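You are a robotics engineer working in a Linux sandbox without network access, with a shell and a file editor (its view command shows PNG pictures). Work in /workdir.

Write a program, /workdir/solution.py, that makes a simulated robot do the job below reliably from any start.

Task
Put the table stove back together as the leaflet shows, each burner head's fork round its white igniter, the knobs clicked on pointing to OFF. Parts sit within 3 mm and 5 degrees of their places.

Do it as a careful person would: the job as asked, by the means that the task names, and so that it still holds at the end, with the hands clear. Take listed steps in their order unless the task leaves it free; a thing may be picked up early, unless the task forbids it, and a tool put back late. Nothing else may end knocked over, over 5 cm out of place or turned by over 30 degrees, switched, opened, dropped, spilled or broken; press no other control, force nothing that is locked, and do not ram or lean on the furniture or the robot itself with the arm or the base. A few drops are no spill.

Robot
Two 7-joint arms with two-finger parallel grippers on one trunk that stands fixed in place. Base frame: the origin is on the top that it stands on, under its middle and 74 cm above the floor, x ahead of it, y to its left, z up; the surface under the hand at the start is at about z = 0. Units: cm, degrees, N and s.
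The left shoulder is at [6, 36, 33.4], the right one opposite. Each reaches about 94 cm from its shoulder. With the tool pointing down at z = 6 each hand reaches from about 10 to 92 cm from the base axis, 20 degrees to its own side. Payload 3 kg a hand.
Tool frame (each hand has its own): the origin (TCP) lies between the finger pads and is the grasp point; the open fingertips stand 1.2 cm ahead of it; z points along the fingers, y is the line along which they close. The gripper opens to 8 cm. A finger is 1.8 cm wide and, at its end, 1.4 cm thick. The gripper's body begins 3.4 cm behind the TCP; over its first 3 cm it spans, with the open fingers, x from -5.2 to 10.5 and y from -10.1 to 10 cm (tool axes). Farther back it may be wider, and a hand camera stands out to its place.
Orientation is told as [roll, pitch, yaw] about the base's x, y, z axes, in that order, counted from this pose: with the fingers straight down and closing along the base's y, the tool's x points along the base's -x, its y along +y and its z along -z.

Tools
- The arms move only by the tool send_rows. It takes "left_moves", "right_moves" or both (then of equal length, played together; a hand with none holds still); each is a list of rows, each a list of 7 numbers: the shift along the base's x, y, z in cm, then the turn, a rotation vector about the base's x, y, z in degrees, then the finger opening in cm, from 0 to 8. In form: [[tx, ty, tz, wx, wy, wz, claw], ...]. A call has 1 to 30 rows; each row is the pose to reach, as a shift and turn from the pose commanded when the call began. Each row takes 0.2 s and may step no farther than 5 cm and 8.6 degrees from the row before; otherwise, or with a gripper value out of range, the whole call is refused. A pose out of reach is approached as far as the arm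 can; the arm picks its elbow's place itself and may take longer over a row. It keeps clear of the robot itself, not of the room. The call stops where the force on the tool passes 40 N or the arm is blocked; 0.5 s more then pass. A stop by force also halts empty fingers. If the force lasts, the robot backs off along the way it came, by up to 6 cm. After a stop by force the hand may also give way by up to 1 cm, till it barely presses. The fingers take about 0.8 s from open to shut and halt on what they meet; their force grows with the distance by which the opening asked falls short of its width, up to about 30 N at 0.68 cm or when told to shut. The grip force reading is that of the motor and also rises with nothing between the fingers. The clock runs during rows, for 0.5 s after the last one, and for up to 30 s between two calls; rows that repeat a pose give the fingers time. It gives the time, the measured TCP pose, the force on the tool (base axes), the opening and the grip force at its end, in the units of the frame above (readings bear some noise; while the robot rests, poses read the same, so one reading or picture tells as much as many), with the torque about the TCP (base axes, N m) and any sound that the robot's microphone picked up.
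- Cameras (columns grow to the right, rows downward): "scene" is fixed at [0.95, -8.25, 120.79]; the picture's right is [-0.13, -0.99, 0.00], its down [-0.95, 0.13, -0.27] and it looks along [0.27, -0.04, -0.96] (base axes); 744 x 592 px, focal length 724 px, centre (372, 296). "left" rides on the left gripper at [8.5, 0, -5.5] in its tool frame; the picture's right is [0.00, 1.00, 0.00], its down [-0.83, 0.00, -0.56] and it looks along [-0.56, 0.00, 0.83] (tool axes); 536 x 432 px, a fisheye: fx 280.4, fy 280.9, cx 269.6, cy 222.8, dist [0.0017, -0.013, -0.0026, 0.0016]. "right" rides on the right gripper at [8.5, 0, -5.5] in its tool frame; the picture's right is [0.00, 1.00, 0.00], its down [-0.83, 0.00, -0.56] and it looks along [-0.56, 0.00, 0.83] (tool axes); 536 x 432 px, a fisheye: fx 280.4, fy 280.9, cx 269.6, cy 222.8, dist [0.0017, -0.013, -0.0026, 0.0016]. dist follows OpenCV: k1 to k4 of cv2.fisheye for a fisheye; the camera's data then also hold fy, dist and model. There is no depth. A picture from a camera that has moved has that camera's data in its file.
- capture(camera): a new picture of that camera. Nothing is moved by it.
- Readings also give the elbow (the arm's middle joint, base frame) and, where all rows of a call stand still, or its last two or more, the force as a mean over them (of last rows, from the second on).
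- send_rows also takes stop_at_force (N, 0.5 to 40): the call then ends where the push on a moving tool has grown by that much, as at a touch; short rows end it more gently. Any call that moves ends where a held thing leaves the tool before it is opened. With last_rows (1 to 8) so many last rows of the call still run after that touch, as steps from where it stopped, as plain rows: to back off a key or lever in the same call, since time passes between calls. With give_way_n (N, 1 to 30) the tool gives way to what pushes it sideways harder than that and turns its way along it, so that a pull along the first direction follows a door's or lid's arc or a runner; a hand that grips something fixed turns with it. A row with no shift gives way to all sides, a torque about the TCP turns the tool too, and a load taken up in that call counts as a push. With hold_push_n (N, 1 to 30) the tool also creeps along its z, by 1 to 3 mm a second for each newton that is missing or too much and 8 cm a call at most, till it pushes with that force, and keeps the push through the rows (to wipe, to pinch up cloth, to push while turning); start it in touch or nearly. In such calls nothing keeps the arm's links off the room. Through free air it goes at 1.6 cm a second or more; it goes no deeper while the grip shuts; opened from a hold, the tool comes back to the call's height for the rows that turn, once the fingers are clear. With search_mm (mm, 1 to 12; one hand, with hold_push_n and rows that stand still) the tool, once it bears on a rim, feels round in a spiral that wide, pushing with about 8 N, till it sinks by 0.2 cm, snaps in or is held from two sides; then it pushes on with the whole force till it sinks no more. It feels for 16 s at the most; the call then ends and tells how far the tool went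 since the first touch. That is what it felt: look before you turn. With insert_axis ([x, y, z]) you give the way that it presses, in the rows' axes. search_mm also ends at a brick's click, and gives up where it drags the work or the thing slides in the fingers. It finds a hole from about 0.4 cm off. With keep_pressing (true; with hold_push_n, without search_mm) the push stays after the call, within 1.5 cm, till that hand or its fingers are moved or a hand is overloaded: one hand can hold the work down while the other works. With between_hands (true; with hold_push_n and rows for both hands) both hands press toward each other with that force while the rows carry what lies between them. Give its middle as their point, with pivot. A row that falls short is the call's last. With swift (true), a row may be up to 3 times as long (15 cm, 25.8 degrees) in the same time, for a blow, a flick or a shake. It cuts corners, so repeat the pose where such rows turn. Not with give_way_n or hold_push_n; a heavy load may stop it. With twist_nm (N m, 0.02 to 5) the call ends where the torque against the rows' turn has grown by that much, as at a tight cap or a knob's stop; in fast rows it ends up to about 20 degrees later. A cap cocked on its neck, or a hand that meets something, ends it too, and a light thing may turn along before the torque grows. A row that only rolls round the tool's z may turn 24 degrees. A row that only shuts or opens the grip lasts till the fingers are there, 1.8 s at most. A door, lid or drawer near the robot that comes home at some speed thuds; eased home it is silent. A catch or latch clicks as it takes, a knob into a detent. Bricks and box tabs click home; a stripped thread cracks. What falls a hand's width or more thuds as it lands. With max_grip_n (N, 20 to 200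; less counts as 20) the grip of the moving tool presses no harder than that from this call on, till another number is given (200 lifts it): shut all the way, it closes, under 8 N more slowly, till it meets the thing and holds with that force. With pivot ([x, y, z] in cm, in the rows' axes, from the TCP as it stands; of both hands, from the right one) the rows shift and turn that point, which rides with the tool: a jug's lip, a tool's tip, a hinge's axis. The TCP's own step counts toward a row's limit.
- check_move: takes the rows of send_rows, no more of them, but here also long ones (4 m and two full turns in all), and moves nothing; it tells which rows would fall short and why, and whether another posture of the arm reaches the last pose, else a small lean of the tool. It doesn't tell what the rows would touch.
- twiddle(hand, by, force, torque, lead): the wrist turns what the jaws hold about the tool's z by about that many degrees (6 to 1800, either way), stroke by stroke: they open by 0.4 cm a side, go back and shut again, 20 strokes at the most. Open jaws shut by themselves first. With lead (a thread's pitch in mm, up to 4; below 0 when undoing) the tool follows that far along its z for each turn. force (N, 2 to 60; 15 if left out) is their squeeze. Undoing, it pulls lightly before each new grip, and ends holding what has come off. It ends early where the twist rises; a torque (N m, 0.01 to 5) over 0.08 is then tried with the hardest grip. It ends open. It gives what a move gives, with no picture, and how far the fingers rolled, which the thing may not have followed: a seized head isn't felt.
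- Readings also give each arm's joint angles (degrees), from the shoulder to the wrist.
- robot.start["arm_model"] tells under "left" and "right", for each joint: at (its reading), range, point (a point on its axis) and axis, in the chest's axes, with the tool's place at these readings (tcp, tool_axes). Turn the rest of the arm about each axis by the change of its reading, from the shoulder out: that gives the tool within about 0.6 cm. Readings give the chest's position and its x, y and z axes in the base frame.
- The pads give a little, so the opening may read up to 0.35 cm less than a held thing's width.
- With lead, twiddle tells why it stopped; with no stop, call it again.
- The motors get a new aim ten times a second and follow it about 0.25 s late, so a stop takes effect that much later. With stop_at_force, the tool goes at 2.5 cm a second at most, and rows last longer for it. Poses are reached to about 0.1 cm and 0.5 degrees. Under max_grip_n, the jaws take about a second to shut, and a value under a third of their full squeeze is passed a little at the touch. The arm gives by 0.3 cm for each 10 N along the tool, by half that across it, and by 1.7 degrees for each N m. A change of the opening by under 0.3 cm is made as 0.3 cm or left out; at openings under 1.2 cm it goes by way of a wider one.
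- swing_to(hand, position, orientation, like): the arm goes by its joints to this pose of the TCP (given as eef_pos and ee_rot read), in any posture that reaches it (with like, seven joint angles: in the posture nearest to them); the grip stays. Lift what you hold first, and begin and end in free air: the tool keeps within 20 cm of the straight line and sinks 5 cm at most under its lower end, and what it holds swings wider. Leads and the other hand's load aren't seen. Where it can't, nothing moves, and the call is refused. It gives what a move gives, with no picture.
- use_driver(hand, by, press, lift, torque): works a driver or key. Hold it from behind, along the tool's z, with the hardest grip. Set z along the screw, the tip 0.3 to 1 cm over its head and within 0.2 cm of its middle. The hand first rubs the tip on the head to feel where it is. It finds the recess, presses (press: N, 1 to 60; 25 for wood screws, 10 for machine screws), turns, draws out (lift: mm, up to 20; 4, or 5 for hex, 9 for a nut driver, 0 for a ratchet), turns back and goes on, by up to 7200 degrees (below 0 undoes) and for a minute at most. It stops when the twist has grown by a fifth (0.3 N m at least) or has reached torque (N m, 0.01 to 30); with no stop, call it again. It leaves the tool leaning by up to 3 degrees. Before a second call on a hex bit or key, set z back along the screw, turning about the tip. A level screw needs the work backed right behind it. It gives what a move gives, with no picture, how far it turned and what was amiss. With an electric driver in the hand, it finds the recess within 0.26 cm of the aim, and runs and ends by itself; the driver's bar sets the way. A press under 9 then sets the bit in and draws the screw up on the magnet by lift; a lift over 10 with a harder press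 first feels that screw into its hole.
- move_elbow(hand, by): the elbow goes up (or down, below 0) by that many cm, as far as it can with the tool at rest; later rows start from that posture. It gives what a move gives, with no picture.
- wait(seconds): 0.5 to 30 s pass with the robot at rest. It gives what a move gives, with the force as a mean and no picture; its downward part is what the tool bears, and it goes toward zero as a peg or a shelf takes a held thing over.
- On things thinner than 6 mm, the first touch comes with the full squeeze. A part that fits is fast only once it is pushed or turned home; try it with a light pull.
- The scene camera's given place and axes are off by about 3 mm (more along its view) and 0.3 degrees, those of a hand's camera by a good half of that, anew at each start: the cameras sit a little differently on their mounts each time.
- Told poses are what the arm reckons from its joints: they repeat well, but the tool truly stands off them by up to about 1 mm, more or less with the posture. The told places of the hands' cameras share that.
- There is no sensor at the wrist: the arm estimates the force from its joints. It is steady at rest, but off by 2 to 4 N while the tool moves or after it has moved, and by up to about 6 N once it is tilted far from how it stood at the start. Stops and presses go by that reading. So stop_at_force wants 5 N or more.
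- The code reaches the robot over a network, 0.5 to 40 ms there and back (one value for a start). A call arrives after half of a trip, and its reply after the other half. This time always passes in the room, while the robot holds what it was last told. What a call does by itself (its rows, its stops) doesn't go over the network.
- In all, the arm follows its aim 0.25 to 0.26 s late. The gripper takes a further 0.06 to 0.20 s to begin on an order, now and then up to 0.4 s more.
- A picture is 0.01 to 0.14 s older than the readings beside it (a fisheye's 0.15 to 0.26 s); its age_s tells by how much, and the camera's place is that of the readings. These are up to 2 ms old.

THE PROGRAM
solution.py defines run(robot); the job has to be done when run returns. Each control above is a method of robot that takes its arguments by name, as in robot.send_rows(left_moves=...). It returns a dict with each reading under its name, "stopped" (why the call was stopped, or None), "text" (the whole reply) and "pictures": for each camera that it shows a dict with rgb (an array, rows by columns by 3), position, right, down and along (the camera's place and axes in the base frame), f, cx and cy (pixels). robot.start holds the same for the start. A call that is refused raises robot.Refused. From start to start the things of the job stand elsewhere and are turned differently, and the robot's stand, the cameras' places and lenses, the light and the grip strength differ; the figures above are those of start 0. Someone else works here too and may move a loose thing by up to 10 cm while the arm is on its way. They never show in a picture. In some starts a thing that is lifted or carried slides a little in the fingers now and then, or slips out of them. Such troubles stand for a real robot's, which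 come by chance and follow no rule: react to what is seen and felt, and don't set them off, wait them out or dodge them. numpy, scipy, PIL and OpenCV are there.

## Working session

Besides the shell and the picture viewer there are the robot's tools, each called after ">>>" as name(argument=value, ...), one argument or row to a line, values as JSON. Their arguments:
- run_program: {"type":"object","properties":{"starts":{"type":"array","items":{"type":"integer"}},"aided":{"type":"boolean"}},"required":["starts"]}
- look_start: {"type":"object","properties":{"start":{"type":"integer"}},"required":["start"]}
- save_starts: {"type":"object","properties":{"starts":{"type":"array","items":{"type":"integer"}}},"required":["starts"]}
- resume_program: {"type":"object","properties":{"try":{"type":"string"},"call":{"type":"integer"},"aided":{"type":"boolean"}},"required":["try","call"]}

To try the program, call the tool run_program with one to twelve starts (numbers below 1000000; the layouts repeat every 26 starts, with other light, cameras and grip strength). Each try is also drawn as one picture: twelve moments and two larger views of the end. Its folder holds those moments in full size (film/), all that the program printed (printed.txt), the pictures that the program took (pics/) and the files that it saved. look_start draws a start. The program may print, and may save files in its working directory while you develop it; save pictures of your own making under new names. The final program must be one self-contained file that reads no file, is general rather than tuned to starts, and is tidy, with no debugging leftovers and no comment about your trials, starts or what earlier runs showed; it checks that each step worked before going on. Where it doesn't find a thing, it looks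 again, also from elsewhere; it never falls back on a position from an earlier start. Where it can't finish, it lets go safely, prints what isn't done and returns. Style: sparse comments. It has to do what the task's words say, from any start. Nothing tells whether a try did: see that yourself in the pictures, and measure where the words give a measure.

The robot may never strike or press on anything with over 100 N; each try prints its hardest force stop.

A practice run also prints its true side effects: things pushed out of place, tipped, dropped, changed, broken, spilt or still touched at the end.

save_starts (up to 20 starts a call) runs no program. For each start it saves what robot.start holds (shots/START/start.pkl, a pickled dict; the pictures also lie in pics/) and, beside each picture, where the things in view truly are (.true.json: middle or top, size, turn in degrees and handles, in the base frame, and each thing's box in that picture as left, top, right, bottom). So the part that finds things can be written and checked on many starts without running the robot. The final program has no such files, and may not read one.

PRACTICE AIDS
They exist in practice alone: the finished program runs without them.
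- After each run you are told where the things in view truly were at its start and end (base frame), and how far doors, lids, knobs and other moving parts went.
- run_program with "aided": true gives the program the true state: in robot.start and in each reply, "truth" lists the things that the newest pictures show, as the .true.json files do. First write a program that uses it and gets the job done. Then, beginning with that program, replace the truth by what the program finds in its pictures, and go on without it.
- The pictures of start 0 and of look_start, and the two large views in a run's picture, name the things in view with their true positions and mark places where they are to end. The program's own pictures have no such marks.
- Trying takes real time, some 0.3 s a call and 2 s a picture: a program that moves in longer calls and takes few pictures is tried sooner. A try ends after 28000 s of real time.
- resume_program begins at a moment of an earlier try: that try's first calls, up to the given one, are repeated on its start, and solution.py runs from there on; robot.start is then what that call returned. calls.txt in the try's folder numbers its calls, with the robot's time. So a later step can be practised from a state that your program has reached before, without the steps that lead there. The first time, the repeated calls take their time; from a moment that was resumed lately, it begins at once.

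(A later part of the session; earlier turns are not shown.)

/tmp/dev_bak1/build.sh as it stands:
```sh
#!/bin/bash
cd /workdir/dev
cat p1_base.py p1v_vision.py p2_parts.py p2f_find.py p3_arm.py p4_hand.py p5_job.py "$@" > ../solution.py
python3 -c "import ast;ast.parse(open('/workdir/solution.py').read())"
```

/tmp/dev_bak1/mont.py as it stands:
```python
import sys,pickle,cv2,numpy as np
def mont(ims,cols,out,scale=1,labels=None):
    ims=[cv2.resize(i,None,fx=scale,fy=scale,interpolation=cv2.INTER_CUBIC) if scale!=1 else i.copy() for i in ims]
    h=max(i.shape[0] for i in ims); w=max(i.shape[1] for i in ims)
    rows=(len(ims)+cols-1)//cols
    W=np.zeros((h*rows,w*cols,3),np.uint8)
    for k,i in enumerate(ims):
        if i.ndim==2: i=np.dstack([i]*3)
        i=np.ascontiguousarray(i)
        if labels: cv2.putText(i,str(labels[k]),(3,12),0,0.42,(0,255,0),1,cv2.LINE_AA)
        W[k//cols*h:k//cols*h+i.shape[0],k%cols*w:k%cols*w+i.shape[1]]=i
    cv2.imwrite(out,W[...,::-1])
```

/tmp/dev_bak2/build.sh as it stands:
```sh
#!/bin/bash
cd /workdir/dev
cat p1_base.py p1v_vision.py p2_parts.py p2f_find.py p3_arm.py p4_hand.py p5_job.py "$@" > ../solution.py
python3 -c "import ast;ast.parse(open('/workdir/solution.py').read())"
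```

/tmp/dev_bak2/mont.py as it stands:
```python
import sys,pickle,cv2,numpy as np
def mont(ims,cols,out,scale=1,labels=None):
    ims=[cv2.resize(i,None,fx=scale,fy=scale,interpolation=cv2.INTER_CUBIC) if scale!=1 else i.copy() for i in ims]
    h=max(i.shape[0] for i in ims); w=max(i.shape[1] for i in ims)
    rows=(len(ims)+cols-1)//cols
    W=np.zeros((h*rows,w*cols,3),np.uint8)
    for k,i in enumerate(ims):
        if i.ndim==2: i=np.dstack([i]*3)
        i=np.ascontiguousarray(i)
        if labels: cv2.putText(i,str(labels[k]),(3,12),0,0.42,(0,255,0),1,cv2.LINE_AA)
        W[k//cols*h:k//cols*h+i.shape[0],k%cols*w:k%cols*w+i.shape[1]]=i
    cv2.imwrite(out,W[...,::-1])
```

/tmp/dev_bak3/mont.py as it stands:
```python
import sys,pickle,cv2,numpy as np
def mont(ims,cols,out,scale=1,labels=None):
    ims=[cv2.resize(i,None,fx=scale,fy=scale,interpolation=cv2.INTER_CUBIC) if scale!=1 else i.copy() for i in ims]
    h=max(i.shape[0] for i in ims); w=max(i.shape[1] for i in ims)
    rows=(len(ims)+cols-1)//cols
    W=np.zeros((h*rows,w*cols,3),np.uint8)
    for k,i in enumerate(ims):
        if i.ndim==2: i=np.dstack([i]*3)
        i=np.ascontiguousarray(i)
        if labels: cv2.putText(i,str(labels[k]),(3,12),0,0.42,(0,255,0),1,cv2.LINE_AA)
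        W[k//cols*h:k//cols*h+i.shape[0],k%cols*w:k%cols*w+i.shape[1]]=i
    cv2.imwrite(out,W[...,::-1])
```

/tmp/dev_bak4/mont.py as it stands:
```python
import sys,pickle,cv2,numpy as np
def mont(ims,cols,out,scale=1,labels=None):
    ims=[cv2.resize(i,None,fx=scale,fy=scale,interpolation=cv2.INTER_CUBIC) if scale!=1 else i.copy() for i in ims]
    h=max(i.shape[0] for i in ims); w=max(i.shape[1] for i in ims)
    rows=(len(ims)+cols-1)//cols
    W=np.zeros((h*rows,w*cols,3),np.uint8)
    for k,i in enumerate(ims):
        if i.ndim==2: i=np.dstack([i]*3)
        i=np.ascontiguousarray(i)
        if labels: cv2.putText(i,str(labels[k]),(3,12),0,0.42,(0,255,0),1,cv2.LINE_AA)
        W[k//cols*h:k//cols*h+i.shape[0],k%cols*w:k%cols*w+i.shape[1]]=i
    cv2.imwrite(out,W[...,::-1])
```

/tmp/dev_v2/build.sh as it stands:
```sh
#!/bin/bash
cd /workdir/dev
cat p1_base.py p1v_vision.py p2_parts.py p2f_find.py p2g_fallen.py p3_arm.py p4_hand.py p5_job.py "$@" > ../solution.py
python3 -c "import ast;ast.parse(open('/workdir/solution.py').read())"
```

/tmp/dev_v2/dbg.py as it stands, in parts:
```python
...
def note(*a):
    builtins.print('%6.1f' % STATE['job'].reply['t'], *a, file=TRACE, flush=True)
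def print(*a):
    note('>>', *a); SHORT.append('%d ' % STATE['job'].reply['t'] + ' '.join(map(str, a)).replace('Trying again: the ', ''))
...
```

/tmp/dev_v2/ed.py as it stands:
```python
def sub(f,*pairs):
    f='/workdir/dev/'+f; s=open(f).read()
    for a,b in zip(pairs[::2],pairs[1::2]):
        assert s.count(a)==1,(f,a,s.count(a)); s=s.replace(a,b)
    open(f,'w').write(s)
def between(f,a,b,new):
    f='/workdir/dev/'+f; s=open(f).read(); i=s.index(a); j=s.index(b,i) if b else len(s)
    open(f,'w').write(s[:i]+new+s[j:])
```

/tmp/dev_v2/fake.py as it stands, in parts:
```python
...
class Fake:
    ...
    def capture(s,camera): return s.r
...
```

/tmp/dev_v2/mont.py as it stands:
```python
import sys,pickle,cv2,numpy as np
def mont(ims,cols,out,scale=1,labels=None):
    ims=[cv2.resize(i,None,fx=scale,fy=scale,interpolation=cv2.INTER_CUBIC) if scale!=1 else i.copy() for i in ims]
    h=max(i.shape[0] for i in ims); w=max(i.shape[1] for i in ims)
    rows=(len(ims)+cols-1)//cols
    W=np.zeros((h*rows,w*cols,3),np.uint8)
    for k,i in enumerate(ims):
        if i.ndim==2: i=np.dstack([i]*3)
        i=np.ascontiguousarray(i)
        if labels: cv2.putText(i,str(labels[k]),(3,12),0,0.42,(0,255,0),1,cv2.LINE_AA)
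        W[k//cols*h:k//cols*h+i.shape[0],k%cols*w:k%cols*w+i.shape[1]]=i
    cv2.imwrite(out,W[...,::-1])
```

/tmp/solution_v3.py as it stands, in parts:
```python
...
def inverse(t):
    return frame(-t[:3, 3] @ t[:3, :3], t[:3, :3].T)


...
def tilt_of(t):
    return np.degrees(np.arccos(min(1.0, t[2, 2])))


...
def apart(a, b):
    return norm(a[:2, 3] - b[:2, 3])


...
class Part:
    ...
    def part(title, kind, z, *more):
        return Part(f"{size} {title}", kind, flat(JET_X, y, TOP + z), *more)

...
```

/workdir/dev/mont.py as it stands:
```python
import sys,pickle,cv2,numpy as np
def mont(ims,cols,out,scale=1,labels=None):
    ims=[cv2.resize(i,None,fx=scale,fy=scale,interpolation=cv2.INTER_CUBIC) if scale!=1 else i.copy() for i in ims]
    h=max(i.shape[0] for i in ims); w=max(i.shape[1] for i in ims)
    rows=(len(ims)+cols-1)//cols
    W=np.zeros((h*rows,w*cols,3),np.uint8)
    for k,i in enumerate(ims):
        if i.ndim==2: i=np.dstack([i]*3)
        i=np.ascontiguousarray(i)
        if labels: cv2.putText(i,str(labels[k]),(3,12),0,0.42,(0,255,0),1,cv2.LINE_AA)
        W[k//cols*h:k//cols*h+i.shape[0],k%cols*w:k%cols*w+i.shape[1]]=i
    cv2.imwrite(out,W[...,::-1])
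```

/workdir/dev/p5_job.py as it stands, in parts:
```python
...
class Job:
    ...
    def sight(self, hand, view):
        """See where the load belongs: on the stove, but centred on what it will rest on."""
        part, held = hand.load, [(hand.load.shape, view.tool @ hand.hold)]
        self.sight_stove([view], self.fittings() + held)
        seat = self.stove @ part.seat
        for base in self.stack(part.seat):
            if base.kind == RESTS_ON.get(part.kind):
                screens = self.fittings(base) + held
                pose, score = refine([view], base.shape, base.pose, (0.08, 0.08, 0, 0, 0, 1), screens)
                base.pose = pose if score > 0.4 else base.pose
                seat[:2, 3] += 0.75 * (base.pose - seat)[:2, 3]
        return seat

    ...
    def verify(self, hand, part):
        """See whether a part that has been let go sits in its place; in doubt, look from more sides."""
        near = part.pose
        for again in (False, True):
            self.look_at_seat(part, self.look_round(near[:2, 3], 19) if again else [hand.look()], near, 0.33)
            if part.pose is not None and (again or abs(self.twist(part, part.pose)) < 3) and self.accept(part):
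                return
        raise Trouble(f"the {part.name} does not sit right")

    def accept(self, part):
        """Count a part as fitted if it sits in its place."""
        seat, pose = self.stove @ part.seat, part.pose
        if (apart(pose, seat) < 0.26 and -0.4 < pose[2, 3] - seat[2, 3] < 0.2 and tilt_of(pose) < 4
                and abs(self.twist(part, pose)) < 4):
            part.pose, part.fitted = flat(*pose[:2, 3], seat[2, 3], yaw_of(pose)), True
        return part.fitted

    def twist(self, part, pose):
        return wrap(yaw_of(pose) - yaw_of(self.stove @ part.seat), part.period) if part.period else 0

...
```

```bash
cd /workdir; for s in 1047 1049; do echo $s; grep -n "" runs/040_start$s/calls.txt | awk -F'[: ]' '{print $2,$3,$5}' | tail -130 | head -75 | awk '{printf "%s %s %s | ", $1,$2,substr($3,1,5)} NR%11==0{print ""}'; echo; ls runs/040_start$s/pics | grep png | tail -28 | tr '\n' ' '; echo; done
cat > /tmp/m4.py <<'E'
import sys,json,cv2,glob,numpy as np
sys.path.insert(0,'/workdir/dev')
from mont import mont
ims=[];lab=[]
for s,k in ((1047,18),(1049,23)):
    fs=sorted(glob.glob(f'/workdir/runs/040_start{s}/pics/*.png'))[-k:][:6]
    for f in fs: ims.append(cv2.imread(f)[...,::-1]); lab.append(f'{s} '+f.split('/')[-1])
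mont(ims,4,'/tmp/m4.png',0.75,lab)
E
python3 /tmp/m4.py
```

```text
1047
277 416.2 wait | 278 416.2 captu | 279 420.1 swing | 280 421.2 wait | 281 421.2 captu | 282 423.3 send_ | 283 424.3 wait | 284 424.3 captu | 285 425.9 send_ | 286 430.0 send_ | 287 431.3 send_ | 
288 433.0 send_ | 289 434.1 wait | 290 434.1 captu | 291 436.9 send_ | 292 439.4 swing | 293 440.7 swing | 294 441.7 wait | 295 441.8 captu | 296 443.9 swing | 297 444.9 wait | 298 444.9 captu | 
299 445.7 send_ | 300 448.1 send_ | 301 449.6 send_ | 302 451.5 send_ | 303 452.7 swing | 304 453.7 wait | 305 453.7 captu | 306 455.9 swing | 307 456.9 wait | 308 457.0 captu | 309 458.5 send_ | 
310 459.6 wait | 311 459.6 captu | 312 460.7 send_ | 313 464.8 send_ | 314 466.1 send_ | 315 467.8 send_ | 316 468.9 wait | 317 468.9 captu | 318 499.0 send_ | 319 501.5 swing | 320 503.2 swing | 
321 504.2 swing | 322 505.2 wait | 323 505.2 captu | 324 506.9 swing | 325 507.9 wait | 326 507.9 captu | 327 508.7 send_ | 328 510.5 send_ | 329 512.0 send_ | 330 513.9 send_ | 331 515.4 swing | 
332 516.5 swing | 333 517.5 wait | 334 517.6 captu | 335 519.6 swing | 336 521.5 swing | 337 522.5 wait | 338 522.6 captu | 339 524.0 send_ | 340 525.0 wait | 341 525.1 captu | 342 526.1 send_ | 
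343 530.1 send_ | 344 531.5 send_ | 345 533.2 send_ | 346 534.2 wait | 347 534.3 captu | 348 539.4 swing | 349 540.9 send_ | 350 543.4 swing | 351 544.5 wait | 
316_right.png 319_right.png 322_right.png 329_right.png 334_right.png 337_right.png 344_right.png 348_right.png 351_right.png 357_right.png 364_right.png 367_right.png 375_right.png 379_right.png 382_right.png 389_right.png 394_left.png 397_left.png 405_left.png 408_left.png 411_left.png 419_left.png 424_right.png 428_right.png 435_right.png 438_right.png 441_right.png 449_right.png 
1049
297 465.0 swing | 298 466.0 swing | 299 466.9 swing | 300 467.9 wait | 301 467.9 captu | 302 469.3 swing | 303 470.3 wait | 304 470.3 captu | 305 471.1 send_ | 306 473.4 send_ | 307 474.9 send_ | 
308 476.9 send_ | 309 478.0 swing | 310 479.0 wait | 311 479.1 captu | 312 481.3 swing | 313 482.3 wait | 314 482.3 captu | 315 484.3 send_ | 316 485.3 wait | 317 485.3 captu | 318 486.8 send_ | 
319 490.6 send_ | 320 491.9 send_ | 321 493.7 send_ | 322 494.7 wait | 323 494.7 captu | 324 503.3 send_ | 325 506.2 swing | 326 507.2 wait | 327 507.2 captu | 328 508.5 swing | 329 509.6 wait | 
330 509.6 captu | 331 510.4 send_ | 332 512.1 send_ | 333 513.6 send_ | 334 515.6 send_ | 335 516.5 swing | 336 517.6 wait | 337 517.6 captu | 338 520.6 swing | 339 521.6 wait | 340 521.7 captu | 
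341 523.4 send_ | 342 524.4 wait | 343 524.4 captu | 344 525.7 send_ | 345 529.7 send_ | 346 531.0 send_ | 347 532.7 send_ | 348 533.7 wait | 349 533.7 captu | 350 536.4 send_ | 351 538.8 swing | 
352 539.9 wait | 353 539.9 captu | 354 541.2 swing | 355 542.3 wait | 356 542.3 captu | 357 543.1 send_ | 358 545.0 send_ | 359 546.7 send_ | 360 548.4 send_ | 361 549.5 swing | 362 550.5 wait | 
363 550.6 captu | 364 552.5 swing | 365 553.5 wait | 366 553.5 captu | 367 555.5 send_ | 368 556.5 wait | 369 556.5 captu | 370 557.7 send_ | 371 561.3 send_ | 
332_right.png 338_right.png 341_right.png 349_right.png 352_right.png 355_right.png 361_right.png 366_right.png 369_right.png 376_right.png 379_right.png 382_right.png 389_right.png 393_right.png 396_right.png 403_right.png 406_right.png 409_right.png 417_right.png 422_right.png 425_right.png 432_right.png 445_right.png 448_right.png 455_right.png 458_right.png 461_right.png 468_right.png 
```

View /tmp/m4.png

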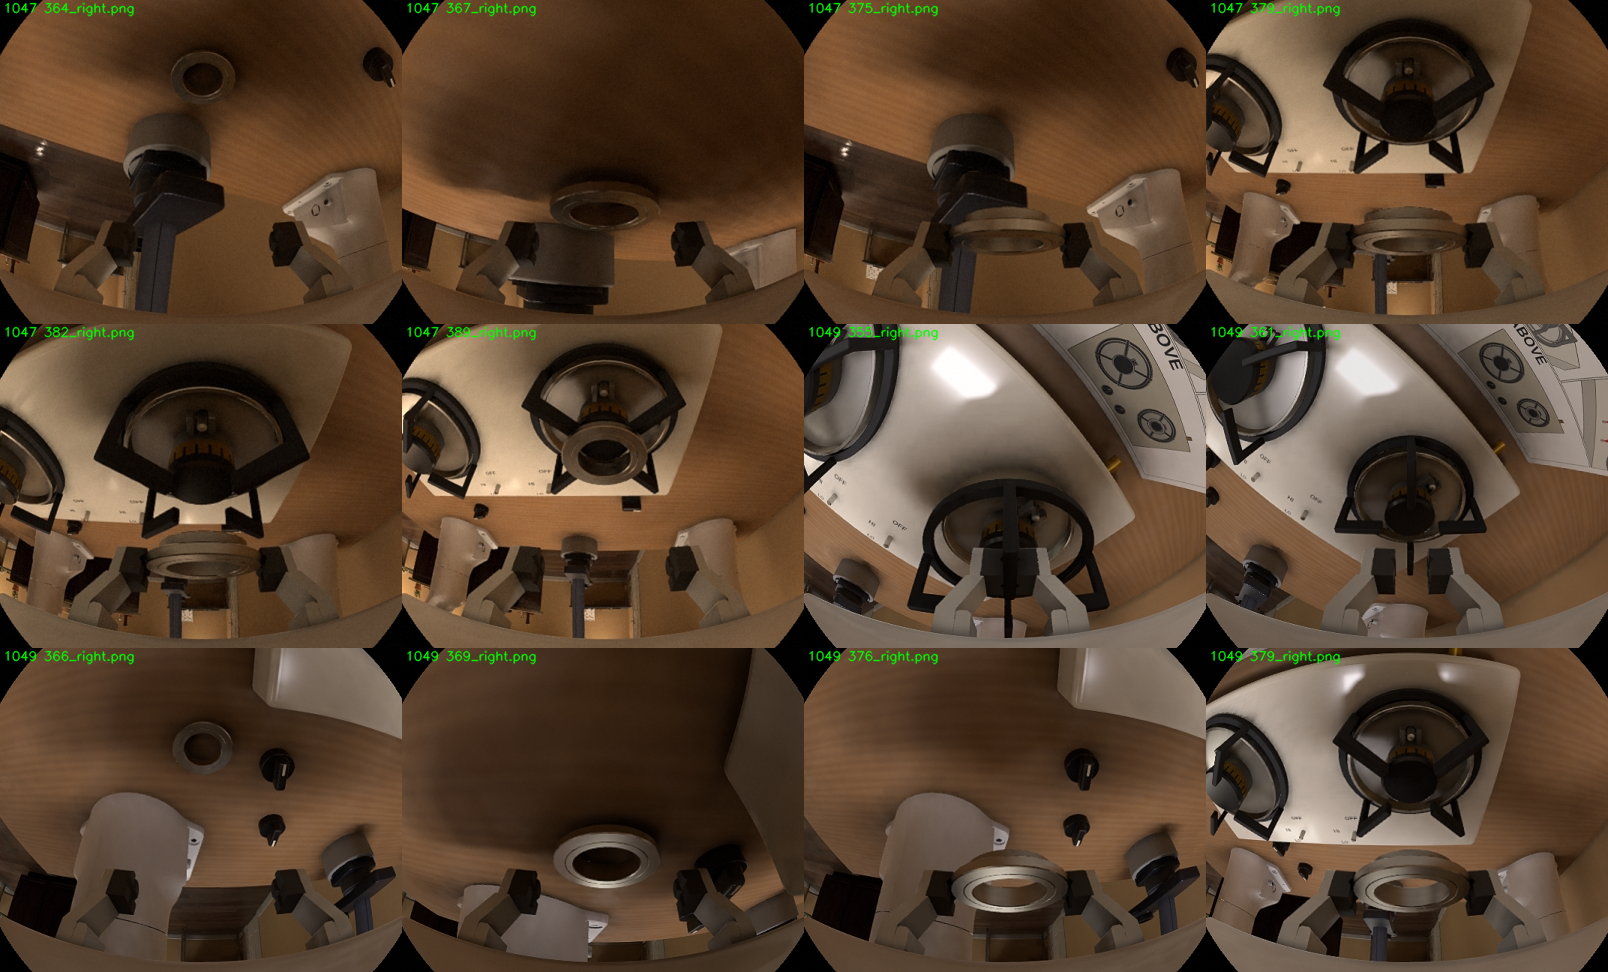

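```bash
cd /workdir; cat > solution.py <<'E'
def run(robot):
    r = robot.start
    print(r['t'], r['right_eef_pos'], r['right_ee_rot'], r['right_ft_force'])
    for t in robot.capture(camera='right').get('truth', []):
        if t['name'] in ('coffee pot ring', 'small pan support'):
            print({k: t[k] for k in ('name', 'centre', 'tilt')})
E
```

```text
(no output)
```

>>> resume_program(
  try="040_start1047",
  call=341,
  aided=true,
)

```text
start 1047: the program ran to its end; ended at 525 s after 1 calls; force stops 0; side effects: th reducer is still touched; picture: runs/041_start1047/film.png
truly, at the start (base frame, cm): table stove middle [44.0, 3.5, 4.0], turned -90.0 degrees; large drip pan middle [21.7, 37.6, 0.7], turned 55.0 degrees; large burner head middle [42.8, 50.8, 0.9], turned 126.0 degrees; large flame crown middle [23.0, -3.3, 0.6], turned 4.0 degrees; large burner cap middle [64.3, 39.9, 0.7], turned 170.0 degrees; large pan support middle [46.5, 32.5, 2.6], turned -90.0 degrees; small drip pan middle [20.4, -30.9, 0.7], turned 145.0 degrees; small burner head middle [30.7, -46.6, 0.9], turned 109.0 degrees; small flame crown middle [25.3, 8.7, 0.6], turned 82.0 degrees; small burner cap middle [46.4, -46.9, 0.7], turned 17.0 degrees; small pan support middle [51.4, -32.9, 2.6], turned 11.0 degrees; coffee pot ring middle [10.4, 1.3, 0.6], turned 89.0 degrees; gas knob middle [18.8, 20.9, 1.4], turned 18.0 degrees; gas knob middle [23.0, -11.8, 1.4], turned 177.0 degrees; leaflet middle [67.4, 2.0, 13.3], turned -90.0 degrees
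truly, at the end (base frame, cm): table stove middle [44.0, 3.5, 4.0], turned -90.0 degrees; large drip pan middle [45.4, 13.2, 6.7], turned -90.0 degrees; large burner head middle [45.9, 13.1, 7.2], turned -89.0 degrees; large flame crown middle [45.2, 13.1, 8.2], turned 4.0 degrees; large burner cap middle [45.2, 13.1, 8.9], turned 155.0 degrees; large pan support middle [45.3, 13.2, 8.6], turned 0.0 degrees; small drip pan middle [45.4, -6.9, 6.7], turned -89.0 degrees; small burner head middle [46.0, -6.8, 7.2], turned -90.0 degrees; small flame crown middle [45.4, -6.8, 8.2], turned 67.0 degrees; small burner cap middle [45.3, -6.8, 8.9], turned 18.0 degrees; small pan support middle [45.4, -6.8, 8.6], turned 0.0 degrees; coffee pot ring middle [45.5, -6.9, 13.9], turned 59.0 degrees; gas knob middle [18.8, 20.9, 1.4], turned 18.0 degrees; gas knob middle [23.0, -11.8, 1.4], turned 177.0 degrees; leaflet middle [67.4, 2.0, 13.3], turned -90.0 degrees
525.1 [45.79, -6.93, 14.91] [-0.1, -21.2, 180.0] [-1.2, 1.4, 0.3]
{'name': 'small pan support', 'centre': [45.4, -6.8, 8.6], 'tilt': 0}
{'name': 'coffee pot ring', 'centre': [45.5, -6.9, 13.9], 'tilt': 1}
```

>>> resume_program(
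  try="040_start1047",
  call=342,
  aided=true,
)

```text
start 1047: the program ran to its end; ended at 526 s after 1 calls; force stops 0; side effects: th reducer is still touched; picture: runs/042_start1047/film.png
truly, at the start (base frame, cm): table stove middle [44.0, 3.5, 4.0], turned -90.0 degrees; large drip pan middle [21.7, 37.6, 0.7], turned 55.0 degrees; large burner head middle [42.8, 50.8, 0.9], turned 126.0 degrees; large flame crown middle [23.0, -3.3, 0.6], turned 4.0 degrees; large burner cap middle [64.3, 39.9, 0.7], turned 170.0 degrees; large pan support middle [46.5, 32.5, 2.6], turned -90.0 degrees; small drip pan middle [20.4, -30.9, 0.7], turned 145.0 degrees; small burner head middle [30.7, -46.6, 0.9], turned 109.0 degrees; small flame crown middle [25.3, 8.7, 0.6], turned 82.0 degrees; small burner cap middle [46.4, -46.9, 0.7], turned 17.0 degrees; small pan support middle [51.4, -32.9, 2.6], turned 11.0 degrees; coffee pot ring middle [10.4, 1.3, 0.6], turned 89.0 degrees; gas knob middle [18.8, 20.9, 1.4], turned 18.0 degrees; gas knob middle [23.0, -11.8, 1.4], turned 177.0 degrees; leaflet middle [67.4, 2.0, 13.3], turned -90.0 degrees
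truly, at the end (base frame, cm): table stove middle [44.0, 3.5, 4.0], turned -90.0 degrees; large drip pan middle [45.4, 13.2, 6.7], turned -90.0 degrees; large burner head middle [45.9, 13.1, 7.2], turned -89.0 degrees; large flame crown middle [45.2, 13.1, 8.2], turned 4.0 degrees; large burner cap middle [45.2, 13.1, 8.9], turned 155.0 degrees; large pan support middle [45.3, 13.2, 8.6], turned 0.0 degrees; small drip pan middle [45.4, -6.9, 6.7], turned -89.0 degrees; small burner head middle [46.0, -6.8, 7.2], turned -90.0 degrees; small flame crown middle [45.4, -6.8, 8.2], turned 67.0 degrees; small burner cap middle [45.3, -6.8, 8.9], turned 18.0 degrees; small pan support middle [45.4, -6.8, 8.6], turned 0.0 degrees; coffee pot ring middle [45.6, -6.8, 13.2], turned 59.0 degrees; gas knob middle [18.8, 20.9, 1.4], turned 18.0 degrees; gas knob middle [23.0, -11.8, 1.4], turned 177.0 degrees; leaflet middle [67.4, 2.0, 13.3], turned -90.0 degrees
526.1 [45.84, -6.8, 14.23] [0.4, -20.9, 179.8] [-0.6, 0.7, 0.7]
{'name': 'small pan support', 'centre': [45.4, -6.8, 8.6], 'tilt': 0}
{'name': 'coffee pot ring', 'centre': [45.6, -6.8, 13.2], 'tilt': 1}
```

>>> resume_program(
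  try="040_start1047",
  call=343,
  aided=true,
)

```text
start 1047: the program ran to its end; ended at 530 s after 1 calls; force stops 0; side effects: th reducer is still touched; picture: runs/043_start1047/film.png
truly, at the start (base frame, cm): table stove middle [44.0, 3.5, 4.0], turned -90.0 degrees; large drip pan middle [21.7, 37.6, 0.7], turned 55.0 degrees; large burner head middle [42.8, 50.8, 0.9], turned 126.0 degrees; large flame crown middle [23.0, -3.3, 0.6], turned 4.0 degrees; large burner cap middle [64.3, 39.9, 0.7], turned 170.0 degrees; large pan support middle [46.5, 32.5, 2.6], turned -90.0 degrees; small drip pan middle [20.4, -30.9, 0.7], turned 145.0 degrees; small burner head middle [30.7, -46.6, 0.9], turned 109.0 degrees; small flame crown middle [25.3, 8.7, 0.6], turned 82.0 degrees; small burner cap middle [46.4, -46.9, 0.7], turned 17.0 degrees; small pan support middle [51.4, -32.9, 2.6], turned 11.0 degrees; coffee pot ring middle [10.4, 1.3, 0.6], turned 89.0 degrees; gas knob middle [18.8, 20.9, 1.4], turned 18.0 degrees; gas knob middle [23.0, -11.8, 1.4], turned 177.0 degrees; leaflet middle [67.4, 2.0, 13.3], turned -90.0 degrees
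truly, at the end (base frame, cm): table stove middle [44.0, 3.5, 4.0], turned -90.0 degrees; large drip pan middle [45.4, 13.2, 6.7], turned -90.0 degrees; large burner head middle [45.9, 13.1, 7.2], turned -89.0 degrees; large flame crown middle [45.2, 13.1, 8.2], turned 4.0 degrees; large burner cap middle [45.2, 13.1, 8.9], turned 155.0 degrees; large pan support middle [45.3, 13.2, 8.6], turned 0.0 degrees; small drip pan middle [45.4, -6.9, 6.7], turned -89.0 degrees; small burner head middle [46.0, -6.8, 7.2], turned -90.0 degrees; small flame crown middle [45.4, -6.8, 8.2], turned 67.0 degrees; small burner cap middle [45.3, -6.8, 8.9], turned 18.0 degrees; small pan support middle [45.4, -6.8, 8.6], turned 0.0 degrees; coffee pot ring middle [45.6, -6.8, 11.1], turned 59.0 degrees; gas knob middle [18.8, 20.9, 1.4], turned 18.0 degrees; gas knob middle [23.0, -11.8, 1.4], turned 177.0 degrees; leaflet middle [67.4, 2.0, 13.3], turned -90.0 degrees
530.1 [45.9, -6.85, 12.1] [0.3, -21.1, 179.8] [-1.5, 1.9, 1.0]
{'name': 'small pan support', 'centre': [45.4, -6.8, 8.6], 'tilt': 0}
{'name': 'coffee pot ring', 'centre': [45.6, -6.8, 11.1], 'tilt': 0}
```

```bash
cd /workdir; cp /tmp/solution_v3.py solution.py
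```

```text
(no output)
```

```bash
cd /workdir/dev; python3 - <<'E'
from ed import sub, between
sub('p5_job.py','seat[:2, 3] += 0.75 * (base.pose - seat)[:2, 3]','seat[:2, 3] += 0.5 * (base.pose - seat)[:2, 3]',
'on the stove, but centred on what it will rest on.','on the stove, but drawn towards the middle of what it will rest on.',
'if part.pose is not None and (again or abs(self.twist(part, part.pose)) < 3) and self.accept(part):','if part.pose is not None and self.accept(part, 1 if again else 0.75):')
between('p5_job.py','    def accept(self, part):','            part.pose, part.fitted =','''    def accept(self, part, share=1):
        """Count a part as fitted if it sits in its place, within a share of the play allowed."""
        seat, pose = self.stove @ part.seat, part.pose
        if (apart(pose, seat) < 0.23 * share and abs(self.twist(part, pose)) < 4 * share
                and -0.4 < pose[2, 3] - seat[2, 3] < 0.2 and tilt_of(pose) < 4):
''')
E
cat > inj6.py <<'E'


# ======== fault injection: turn every part but the knobs down once, after the second look
DONE, _accept = set(), Job.accept
def accept(job, part, share=1):
    note('SEEN', share, part.name, (inverse(job.stove @ part.seat) @ part.pose)[:2, 3])
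    if part not in DONE and part.kind not in ('knob', 'pan'):
        if share == 1: DONE.add(part)
        return False
    return _accept(job, part, share)
Job.accept = accept
E
./build.sh; cp ../solution.py /tmp/solution_v4.py; diff /tmp/solution_v3.py /tmp/solution_v4.py; ./build.sh dbg.py inj6.py
```

```text
1313c1313
<         """See where the load belongs: on the stove, but centred on what it will rest on."""
---
>         """See where the load belongs: on the stove, but drawn towards the middle of what it will rest on."""
1322c1322
<                 seat[:2, 3] += 0.75 * (base.pose - seat)[:2, 3]
---
>                 seat[:2, 3] += 0.5 * (base.pose - seat)[:2, 3]
1340c1340
<             if part.pose is not None and (again or abs(self.twist(part, part.pose)) < 3) and self.accept(part):
---
>             if part.pose is not None and self.accept(part, 1 if again else 0.75):
1344,1345c1344,1345
<     def accept(self, part):
<         """Count a part as fitted if it sits in its place."""
---
>     def accept(self, part, share=1):
>         """Count a part as fitted if it sits in its place, within a share of the play allowed."""
1347,1348c1347,1348
<         if (apart(pose, seat) < 0.26 and -0.4 < pose[2, 3] - seat[2, 3] < 0.2 and tilt_of(pose) < 4
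<                 and abs(self.twist(part, pose)) < 4):
---
>         if (apart(pose, seat) < 0.23 * share and abs(self.twist(part, pose)) < 4 * share
>                 and -0.4 < pose[2, 3] - seat[2, 3] < 0.2 and tilt_of(pose) < 4):
```

>>> run_program(
  starts=[241,243,246,250],
  aided=true,
)

```text
start 241: the program ran to its end; ended at 1206 s after 844 calls; force stops 1, the hardest at 40 N; side effects: none; picture: runs/044_start241/film.png
truly, at the start (base frame, cm): table stove middle [44.0, 3.4, 4.0], turned -90.0 degrees; large drip pan middle [21.8, 37.6, 0.7], turned 55.0 degrees; large burner head middle [42.8, 50.8, 0.9], turned 126.0 degrees; large flame crown middle [23.0, -3.3, 0.6], turned 4.0 degrees; large burner cap middle [64.4, 39.9, 0.7], turned 170.0 degrees; large pan support middle [46.5, 32.5, 2.6], turned -90.0 degrees; small drip pan middle [20.3, -30.9, 0.7], turned 145.0 degrees; small burner head middle [30.7, -46.6, 0.9], turned 109.0 degrees; small flame crown middle [25.3, 8.7, 0.6], turned 82.0 degrees; small burner cap middle [46.4, -46.9, 0.7], turned 17.0 degrees; small pan support middle [51.4, -32.9, 2.6], turned 11.0 degrees; gas knob middle [18.8, 20.9, 1.4], turned 18.0 degrees; gas knob middle [23.0, -11.8, 1.4], turned 177.0 degrees; leaflet middle [67.4, 2.0, 13.3], turned -90.0 degrees
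truly, at the end (base frame, cm): table stove middle [44.0, 3.4, 4.0], turned -90.0 degrees; large drip pan middle [45.3, 13.1, 6.7], turned -90.0 degrees; large burner head middle [45.9, 13.1, 7.2], turned -89.0 degrees; large flame crown middle [45.3, 13.1, 8.2], turned 49.0 degrees; large burner cap middle [45.3, 13.2, 8.9], turned 125.0 degrees; large pan support middle [45.4, 13.2, 8.6], turned 0.0 degrees; small drip pan middle [45.3, -6.8, 6.7], turned -89.0 degrees; small burner head middle [46.0, -6.9, 7.2], turned -90.0 degrees; small flame crown middle [45.4, -7.0, 8.2], turned 21.0 degrees; small burner cap middle [45.4, -6.9, 8.9], turned 2.0 degrees; small pan support middle [45.4, -6.9, 8.6], turned 0.0 degrees; coffee pot ring middle [45.4, -6.9, 11.1], turned 59.0 degrees; gas knob middle [35.3, -0.2, 7.5], turned -90.0 degrees; gas knob middle [35.3, 7.0, 7.5], turned -90.0 degrees
215 large burner head does not sit right. | 273 small burner head is no longer where it was. | refused | 425 large flame crown does not sit right. | 509 small flame crown does not sit right. | 561 small flame crown does not go home. | 723 large burner cap does not sit right. | 810 small burner cap does not sit right. | 897 large pan support does not sit right. | 982 small pan support does not sit right. | 1090 coffee pot ring does not sit right. | 1206 The stove is together.

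start 243: the program ran to its end; ended at 1193 s after 789 calls; force stops 0; side effects: none; picture: runs/044_start243/film.png
truly, at the start (base frame, cm): table stove middle [36.5, 4.0, 4.0], turned -90.0 degrees; large drip pan middle [17.3, 52.5, 0.7], turned -54.0 degrees; large burner head middle [38.4, 57.0, 0.9], turned -176.0 degrees; large flame crown middle [18.3, -6.8, 0.6], turned 65.0 degrees; large burner cap middle [55.7, 42.6, 0.7], turned -70.0 degrees; large pan support middle [41.7, 36.5, 2.6], turned -92.0 degrees; small drip pan middle [28.4, -23.8, 0.7], turned -162.0 degrees; small burner head middle [32.8, -38.2, 0.9], turned 36.0 degrees; small flame crown middle [19.9, 9.0, 0.6], turned -147.0 degrees; small burner cap middle [44.9, -39.4, 0.7], turned 98.0 degrees; small pan support middle [47.9, -26.4, 2.6], turned -74.0 degrees; coffee pot ring middle [19.0, 26.8, 0.6], turned 82.0 degrees; gas knob middle [7.6, 17.5, 1.4], turned 90.0 degrees; gas knob middle [17.2, 19.2, 1.4], turned -84.0 degrees; leaflet middle [59.7, 4.7, 13.3], turned -90.0 degrees
truly, at the end (base frame, cm): table stove middle [36.5, 4.0, 4.0], turned -90.0 degrees; large drip pan middle [37.6, 13.7, 6.7], turned -90.0 degrees; large burner head middle [38.4, 13.7, 7.2], turned -89.0 degrees; large flame crown middle [37.7, 13.7, 8.2], turned -100.0 degrees; large burner cap middle [37.7, 13.8, 8.9], turned -130.0 degrees; large pan support middle [37.8, 13.7, 8.6], turned 90.0 degrees; small drip pan middle [37.8, -6.4, 6.7], turned -90.0 degrees; small burner head middle [38.5, -6.3, 7.2], turned -89.0 degrees; small flame crown middle [37.8, -6.3, 8.2], turned 64.0 degrees; small burner cap middle [37.9, -6.4, 8.9], turned 84.0 degrees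; small pan support middle [37.9, -6.3, 8.6], turned 1.0 degrees; coffee pot ring middle [37.9, -6.3, 11.1], turned 67.0 degrees; gas knob middle [27.7, 7.6, 7.5], turned -90.0 degrees; gas knob middle [27.8, 0.4, 7.5], turned -90.0 degrees
249 large burner head does not sit right. | 338 small burner head does not sit right. | 425 large flame crown does not sit right. | 510 small flame crown does not sit right. | 624 large burner cap does not sit right. | 706 small burner cap does not sit right. | 810 large pan support does not sit right. | 897 small pan support does not sit right. | 990 coffee pot ring does not sit right. | 1106 gas knob has to be taken another way. | 1193 The stove is together.

start 246: the program ran to its end; ended at 1172 s after 769 calls; force stops 0; side effects: none; picture: runs/044_start246/film.png
truly, at the start (base frame, cm): table stove middle [41.8, -8.0, 4.0], turned -90.0 degrees; large drip pan middle [18.8, 25.8, 0.7], turned 176.0 degrees; large burner head middle [36.0, 44.9, 0.9], turned 65.0 degrees; large flame crown middle [23.0, -18.7, 0.6], turned 102.0 degrees; large burner cap middle [47.6, 42.7, 0.7], turned -134.0 degrees; large pan support middle [54.9, 24.9, 2.6], turned -109.0 degrees; small drip pan middle [24.9, -36.6, 0.7], turned -39.0 degrees; small burner head middle [39.4, -41.6, 0.9], turned -180.0 degrees; small flame crown middle [8.6, -14.4, 0.6], turned -150.0 degrees; small burner cap middle [20.3, -56.3, 0.7], turned -74.0 degrees; small pan support middle [55.9, -58.8, 2.6], turned 91.0 degrees; coffee pot ring middle [17.9, 10.8, 0.6], turned 27.0 degrees; gas knob middle [41.4, 16.5, 1.4], turned -22.0 degrees; gas knob middle [16.1, -24.4, 1.4], turned 2.0 degrees; leaflet middle [66.1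, -8.5, 13.3], turned -90.0 degrees
truly, at the end (base frame, cm): table stove middle [41.7, -8.0, 4.0], turned -90.0 degrees; large drip pan middle [43.0, 1.6, 6.7], turned -90.0 degrees; large burner head middle [43.7, 1.7, 7.2], turned -90.0 degrees; large flame crown middle [43.1, 1.7, 8.2], turned 117.0 degrees; large burner cap middle [43.1, 1.8, 8.9], turned 165.0 degrees; large pan support middle [43.0, 1.7, 8.6], turned -180.0 degrees; small drip pan middle [43.0, -18.3, 6.7], turned -90.0 degrees; small burner head middle [43.7, -18.3, 7.2], turned -90.0 degrees; small flame crown middle [43.0, -18.2, 8.2], turned -80.0 degrees; small burner cap middle [43.1, -18.2, 8.9], turned 16.0 degrees; small pan support middle [43.1, -18.3, 8.6], turned -180.0 degrees; coffee pot ring middle [43.0, -18.2, 11.1], turned 126.0 degrees; gas knob middle [33.0, -11.6, 7.5], turned -90.0 degrees; gas knob middle [33.0, -4.4, 7.5], turned -90.0 degrees
225 large burner head does not sit right. | 315 small burner head does not sit right. | 416 large flame crown does not sit right. | 504 small flame crown does not sit right. | 592 large burner cap does not sit right. | 695 small burner cap does not sit right. | 746 large pan support slipped out of the fingers. | 906 small pan support does not sit right. | 991 coffee pot ring does not sit right. | 1083 gas knob has to be taken another way. | 1171 The stove is together.

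start 250: the program ran to its end; ended at 1255 s after 837 calls; force stops 0; side effects: none; picture: runs/044_start250/film.png
truly, at the start (base frame, cm): table stove middle [44.1, 0.3, 4.0], turned -90.0 degrees; large drip pan middle [26.7, 38.1, 0.7], turned 37.0 degrees; large burner head middle [44.8, 45.6, 0.9], turned -20.0 degrees; large flame crown middle [26.4, -16.4, 0.6], turned 86.0 degrees; large burner cap middle [53.3, 48.7, 0.7], turned -93.0 degrees; large pan support middle [47.1, 29.1, 2.6], turned -86.0 degrees; small drip pan middle [23.0, -27.8, 0.7], turned -10.0 degrees; small burner head middle [52.9, -51.2, 0.9], turned 60.0 degrees; small flame crown middle [27.2, 23.1, 0.6], turned 155.0 degrees; small burner cap middle [47.3, -43.2, 0.7], turned 31.0 degrees; small pan support middle [45.4, -30.3, 2.6], turned -98.0 degrees; coffee pot ring middle [14.4, -1.0, 0.6], turned -154.0 degrees; gas knob middle [24.8, 1.1, 1.4], turned 171.0 degrees; gas knob middle [24.5, -5.8, 1.4], turned 92.0 degrees; leaflet middle [67.4, 3.5, 13.3], turned -89.0 degrees
truly, at the end (base frame, cm): table stove middle [44.1, 0.3, 4.0], turned -90.0 degrees; large drip pan middle [45.4, 10.0, 6.7], turned -90.0 degrees; large burner head middle [46.0, 10.0, 7.2], turned -90.0 degrees; large flame crown middle [45.3, 10.0, 8.2], turned 116.0 degrees; large burner cap middle [45.3, 10.0, 8.9], turned -138.0 degrees; large pan support middle [45.4, 10.0, 8.6], turned -180.0 degrees; small drip pan middle [45.4, -9.9, 6.7], turned -90.0 degrees; small burner head middle [46.1, -10.1, 7.2], turned -90.0 degrees; small flame crown middle [45.4, -10.1, 8.2], turned 151.0 degrees; small burner cap middle [45.4, -10.1, 8.9], turned 62.0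 degrees; small pan support middle [45.5, -10.0, 8.6], turned -90.0 degrees; coffee pot ring middle [45.5, -10.0, 11.1], turned 78.0 degrees; gas knob middle [35.3, 3.8, 7.5], turned -90.0 degrees; gas knob middle [35.4, -3.4, 7.5], turned -89.0 degrees
103 large drip pan does not show in the fingers. | 104 large drip pan slipped out of the fingers. | 325 large burner head does not sit right. | 416 small burner head does not sit right. | 514 large flame crown does not sit right. | 597 small flame crown does not sit right. | 696 large burner cap does not sit right. | 776 small burner cap does not sit right. | 858 large pan support does not sit right. | 875 large pan support slipped out of the fingers. | 1055 small pan support does not sit right. | 1142 coffee pot ring does not sit right. | 1255 The stove is together.
```

```bash
cd /workdir/dev && cat build.sh && ./build.sh; cmp /workdir/solution.py /tmp/solution_v4.py && echo SAME; wc /workdir/solution.py; grep -n -i "force\|SEEN\|go home" /workdir/runs/044_start241/trace.txt | head -60
```

```text
#!/bin/bash
cd /workdir/dev
cat p1_base.py p1v_vision.py p2_parts.py p2f_find.py p2g_fallen.py p3_arm.py p4_hand.py p5_job.py "$@" > ../solution.py
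python3 -c "import ast;ast.parse(open('/workdir/solution.py').read())"
SAME
 1632 10466 81503 /workdir/solution.py
13: 110.8      send_rows right [39.75 16.44  7.58] F [-0.9, -0.9, -1.2] gap 0.13 | the force on the tool changed by as much as was asked; the commanded p | []
17: 114.9 SEEN 0.75 large drip pan [ 0.02 -0.04]
26: 150.6      send_rows left [ 41.77 -10.52   7.54] F [-1.0, 1.7, 1.0] gap 0.32 | the force on the tool changed by as much as was asked; the commanded p | []
30: 154.7 SEEN 0.75 small drip pan [-0.06  0.05]
39: 192.1      send_rows left [45.18 13.11  7.74] F [-0.6, -0.1, 0.4] gap 5.18 | the force on the tool changed by as much as was asked; the commanded p | []
43: 196.2 SEEN 0.75 large burner head [ 0.02 -0.02]
46: 215.7 SEEN 1 large burner head [-0.01 -0.03]
55: 242.5      send_rows left [45.32 13.16  7.61] F [-0.5, 0.2, -1.1] gap 5.33 | the force on the tool changed by as much as was asked; the commanded p | []
59: 246.7 SEEN 0.75 large burner head [0.08 0.02]
67: 301.7 SEEN 1 small burner head [-11.79 -35.05]
76: 350.8      send_rows left [45.05 -7.06  7.89] F [-1.3, -0.1, 1.2] gap 3.9 | the force on the tool changed by as much as was asked; the commanded p | []
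80: 354.9 SEEN 0.75 small burner head [ 0.01 -0.02]
83: 374.0 SEEN 1 small burner head [ 0.03 -0.06]
93: 405.0      send_rows left [45.28 13.06  8.88] F [-1.8, 0.0, 0.4] gap 5.54 | the force on the tool changed by as much as was asked; the commanded p | []
97: 409.0 SEEN 0.75 large flame crown [ 0.03 -0.07]
100: 425.8 SEEN 1 large flame crown [ 0.03 -0.04]
110: 453.9      send_rows left [45.29 13.15  8.93] F [-0.7, 1.4, 1.2] gap 5.53 | the force on the tool changed by as much as was asked; the commanded p | []
114: 457.9 SEEN 0.75 large flame crown [0.01 0.11]
124: 489.8      send_rows right [45.25 -6.88  8.91] F [-1.1, -1.1, -1.0] gap 4.12 | the force on the tool changed by as much as was asked; the commanded p | []
128: 493.9 SEEN 0.75 small flame crown [ 0.01 -0.01]
131: 509.1 SEEN 1 small flame crown [-0.01 -0.01]
141: 535.3      send_rows right [45.51 -6.83  9.44] F [0.2, -1.4, 0.6] gap 4.09 | the force on the tool changed by as much as was asked; the commanded p | []
148: 547.5      send_rows right [45.43 -6.85  9.39] F [-1.8, -1.0, -0.7] gap 4.08 | the force on the tool changed by as much as was asked; the commanded p | []
155: 559.2      send_rows right [45.4  -6.84  9.45] F [-1.4, -2.4, -0.3] gap 4.08 | the force on the tool changed by as much as was asked; the commanded p | []
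158: 561.6 >> Trying again: the small flame crown does not go home.
159: 570.2      send_rows right [21.92  6.03  1.34] F [-2.1, -0.8, -0.7] gap 4.08 | the force on the tool changed by as much as was asked; the commanded p | []
168: 600.1      send_rows right [45.54 -6.84  9.33] F [-1.5, -1.7, 0.1] gap 4.12 | the force on the tool changed by as much as was asked; the commanded p | []
175: 612.0      send_rows right [45.49 -6.83  9.34] F [-1.4, -1.5, -0.5] gap 4.12 | the force on the tool changed by as much as was asked; the commanded p | []
182: 623.7      send_rows right [45.54 -6.88  9.33] F [-0.5, -0.1, -0.2] gap 4.12 | the force on the tool changed by as much as was asked; the commanded p | []
185: 626.1 >> Trying again: the small flame crown does not go home.
186: 634.6      send_rows right [22.1   6.16  1.22] F [-0.9, -0.3, -0.3] gap 4.12 | the force on the tool changed by as much as was asked; the commanded p | []
187: 635.5      send_rows right [22.03  5.99  1.25] F [-1.3, 0.8, -0.2] gap 5.64 | the force on the tool passed its limit at 40 N (the readings are from  | []
196: 665.4      send_rows right [45.45 -6.98  8.87] F [-0.3, -0.1, -1.1] gap 4.08 | the force on the tool changed by as much as was asked; the commanded p | []
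200: 669.5 SEEN 0.75 small flame crown [ 0.04 -0.16]
210: 701.9      send_rows left [45.27 13.17  9.49] F [-1.2, -0.7, 0.3] gap 5.69 | the force on the tool changed by as much as was asked; the commanded p | []
214: 706.1 SEEN 0.75 large burner cap [0.01 0.01]
217: 723.9 SEEN 1 large burner cap [-0.05  0.06]
227: 751.4      send_rows left [45.24 13.12  9.46] F [-2.5, -0.1, -0.5] gap 5.68 | the force on the tool changed by as much as was asked; the commanded p | []
231: 755.5 SEEN 0.75 large burner cap [0.03 0.03]
241: 790.9      send_rows right [45.57 -6.84  9.68] F [-1.3, -0.9, 1.2] gap 4.24 | the force on the tool changed by as much as was asked; the commanded p | []
245: 794.9 SEEN 0.75 small burner cap [-0.01 -0.15]
248: 810.1 SEEN 1 small burner cap [-0.02 -0.06]
258: 838.5      send_rows right [45.37 -6.98  9.45] F [-1.3, -1.2, -0.7] gap 4.25 | the force on the tool changed by as much as was asked; the commanded p | []
262: 842.6 SEEN 0.75 small burner cap [ 0.1  -0.06]
271: 873.8      send_rows right [48.48 16.27 10.64] F [-1.8, -1.3, -3.8] gap 0.58 | the force on the tool changed by as much as was asked; the commanded p | []
275: 877.9 SEEN 0.75 large pan support [ 0.01 -0.  ]
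278: 897.1 SEEN 1 large pan support [0.05 0.01]
287: 925.2      send_rows right [48.53 16.29 10.5 ] F [-1.3, -1.3, -3.9] gap 0.59 | the force on the tool changed by as much as was asked; the commanded p | []
291: 929.3 SEEN 0.75 large pan support [0.06 0.01]
300: 961.3      send_rows right [48.06 -9.54 10.7 ] F [-0.5, -1.9, -2.9] gap 0.58 | the force on the tool changed by as much as was asked; the commanded p | []
304: 965.4 SEEN 0.75 small pan support [-0.01  0.  ]
307: 982.5 SEEN 1 small pan support [-0.    0.01]
316:1010.0      send_rows right [48.04 -4.21 10.6 ] F [-1.0, -2.3, -4.8] gap 0.59 | the force on the tool changed by as much as was asked; the commanded p | []
320:1014.1 SEEN 0.75 small pan support [ 0.03 -0.03]
330:1068.4      send_rows right [45.82 -6.86 12.02] F [-1.4, -1.9, -0.3] gap 5.52 | the force on the tool changed by as much as was asked; the commanded p | []
334:1072.5 SEEN 0.75 coffee pot ring [0.23 0.02]
337:1090.7 SEEN 1 coffee pot ring [0.19 0.02]
347:1119.4      send_rows right [45.46 -6.87 11.89] F [-0.9, -1.5, -0.5] gap 5.53 | the force on the tool changed by as much as was asked; the commanded p | []
351:1123.5 SEEN 0.75 coffee pot ring [ 0.04 -0.03]
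360:1154.8      send_rows left [35.33  6.99  9.42] F [-1.7, 2.1, 1.6] gap 1.0 | the force on the tool changed by as much as was asked; the commanded p | []
```

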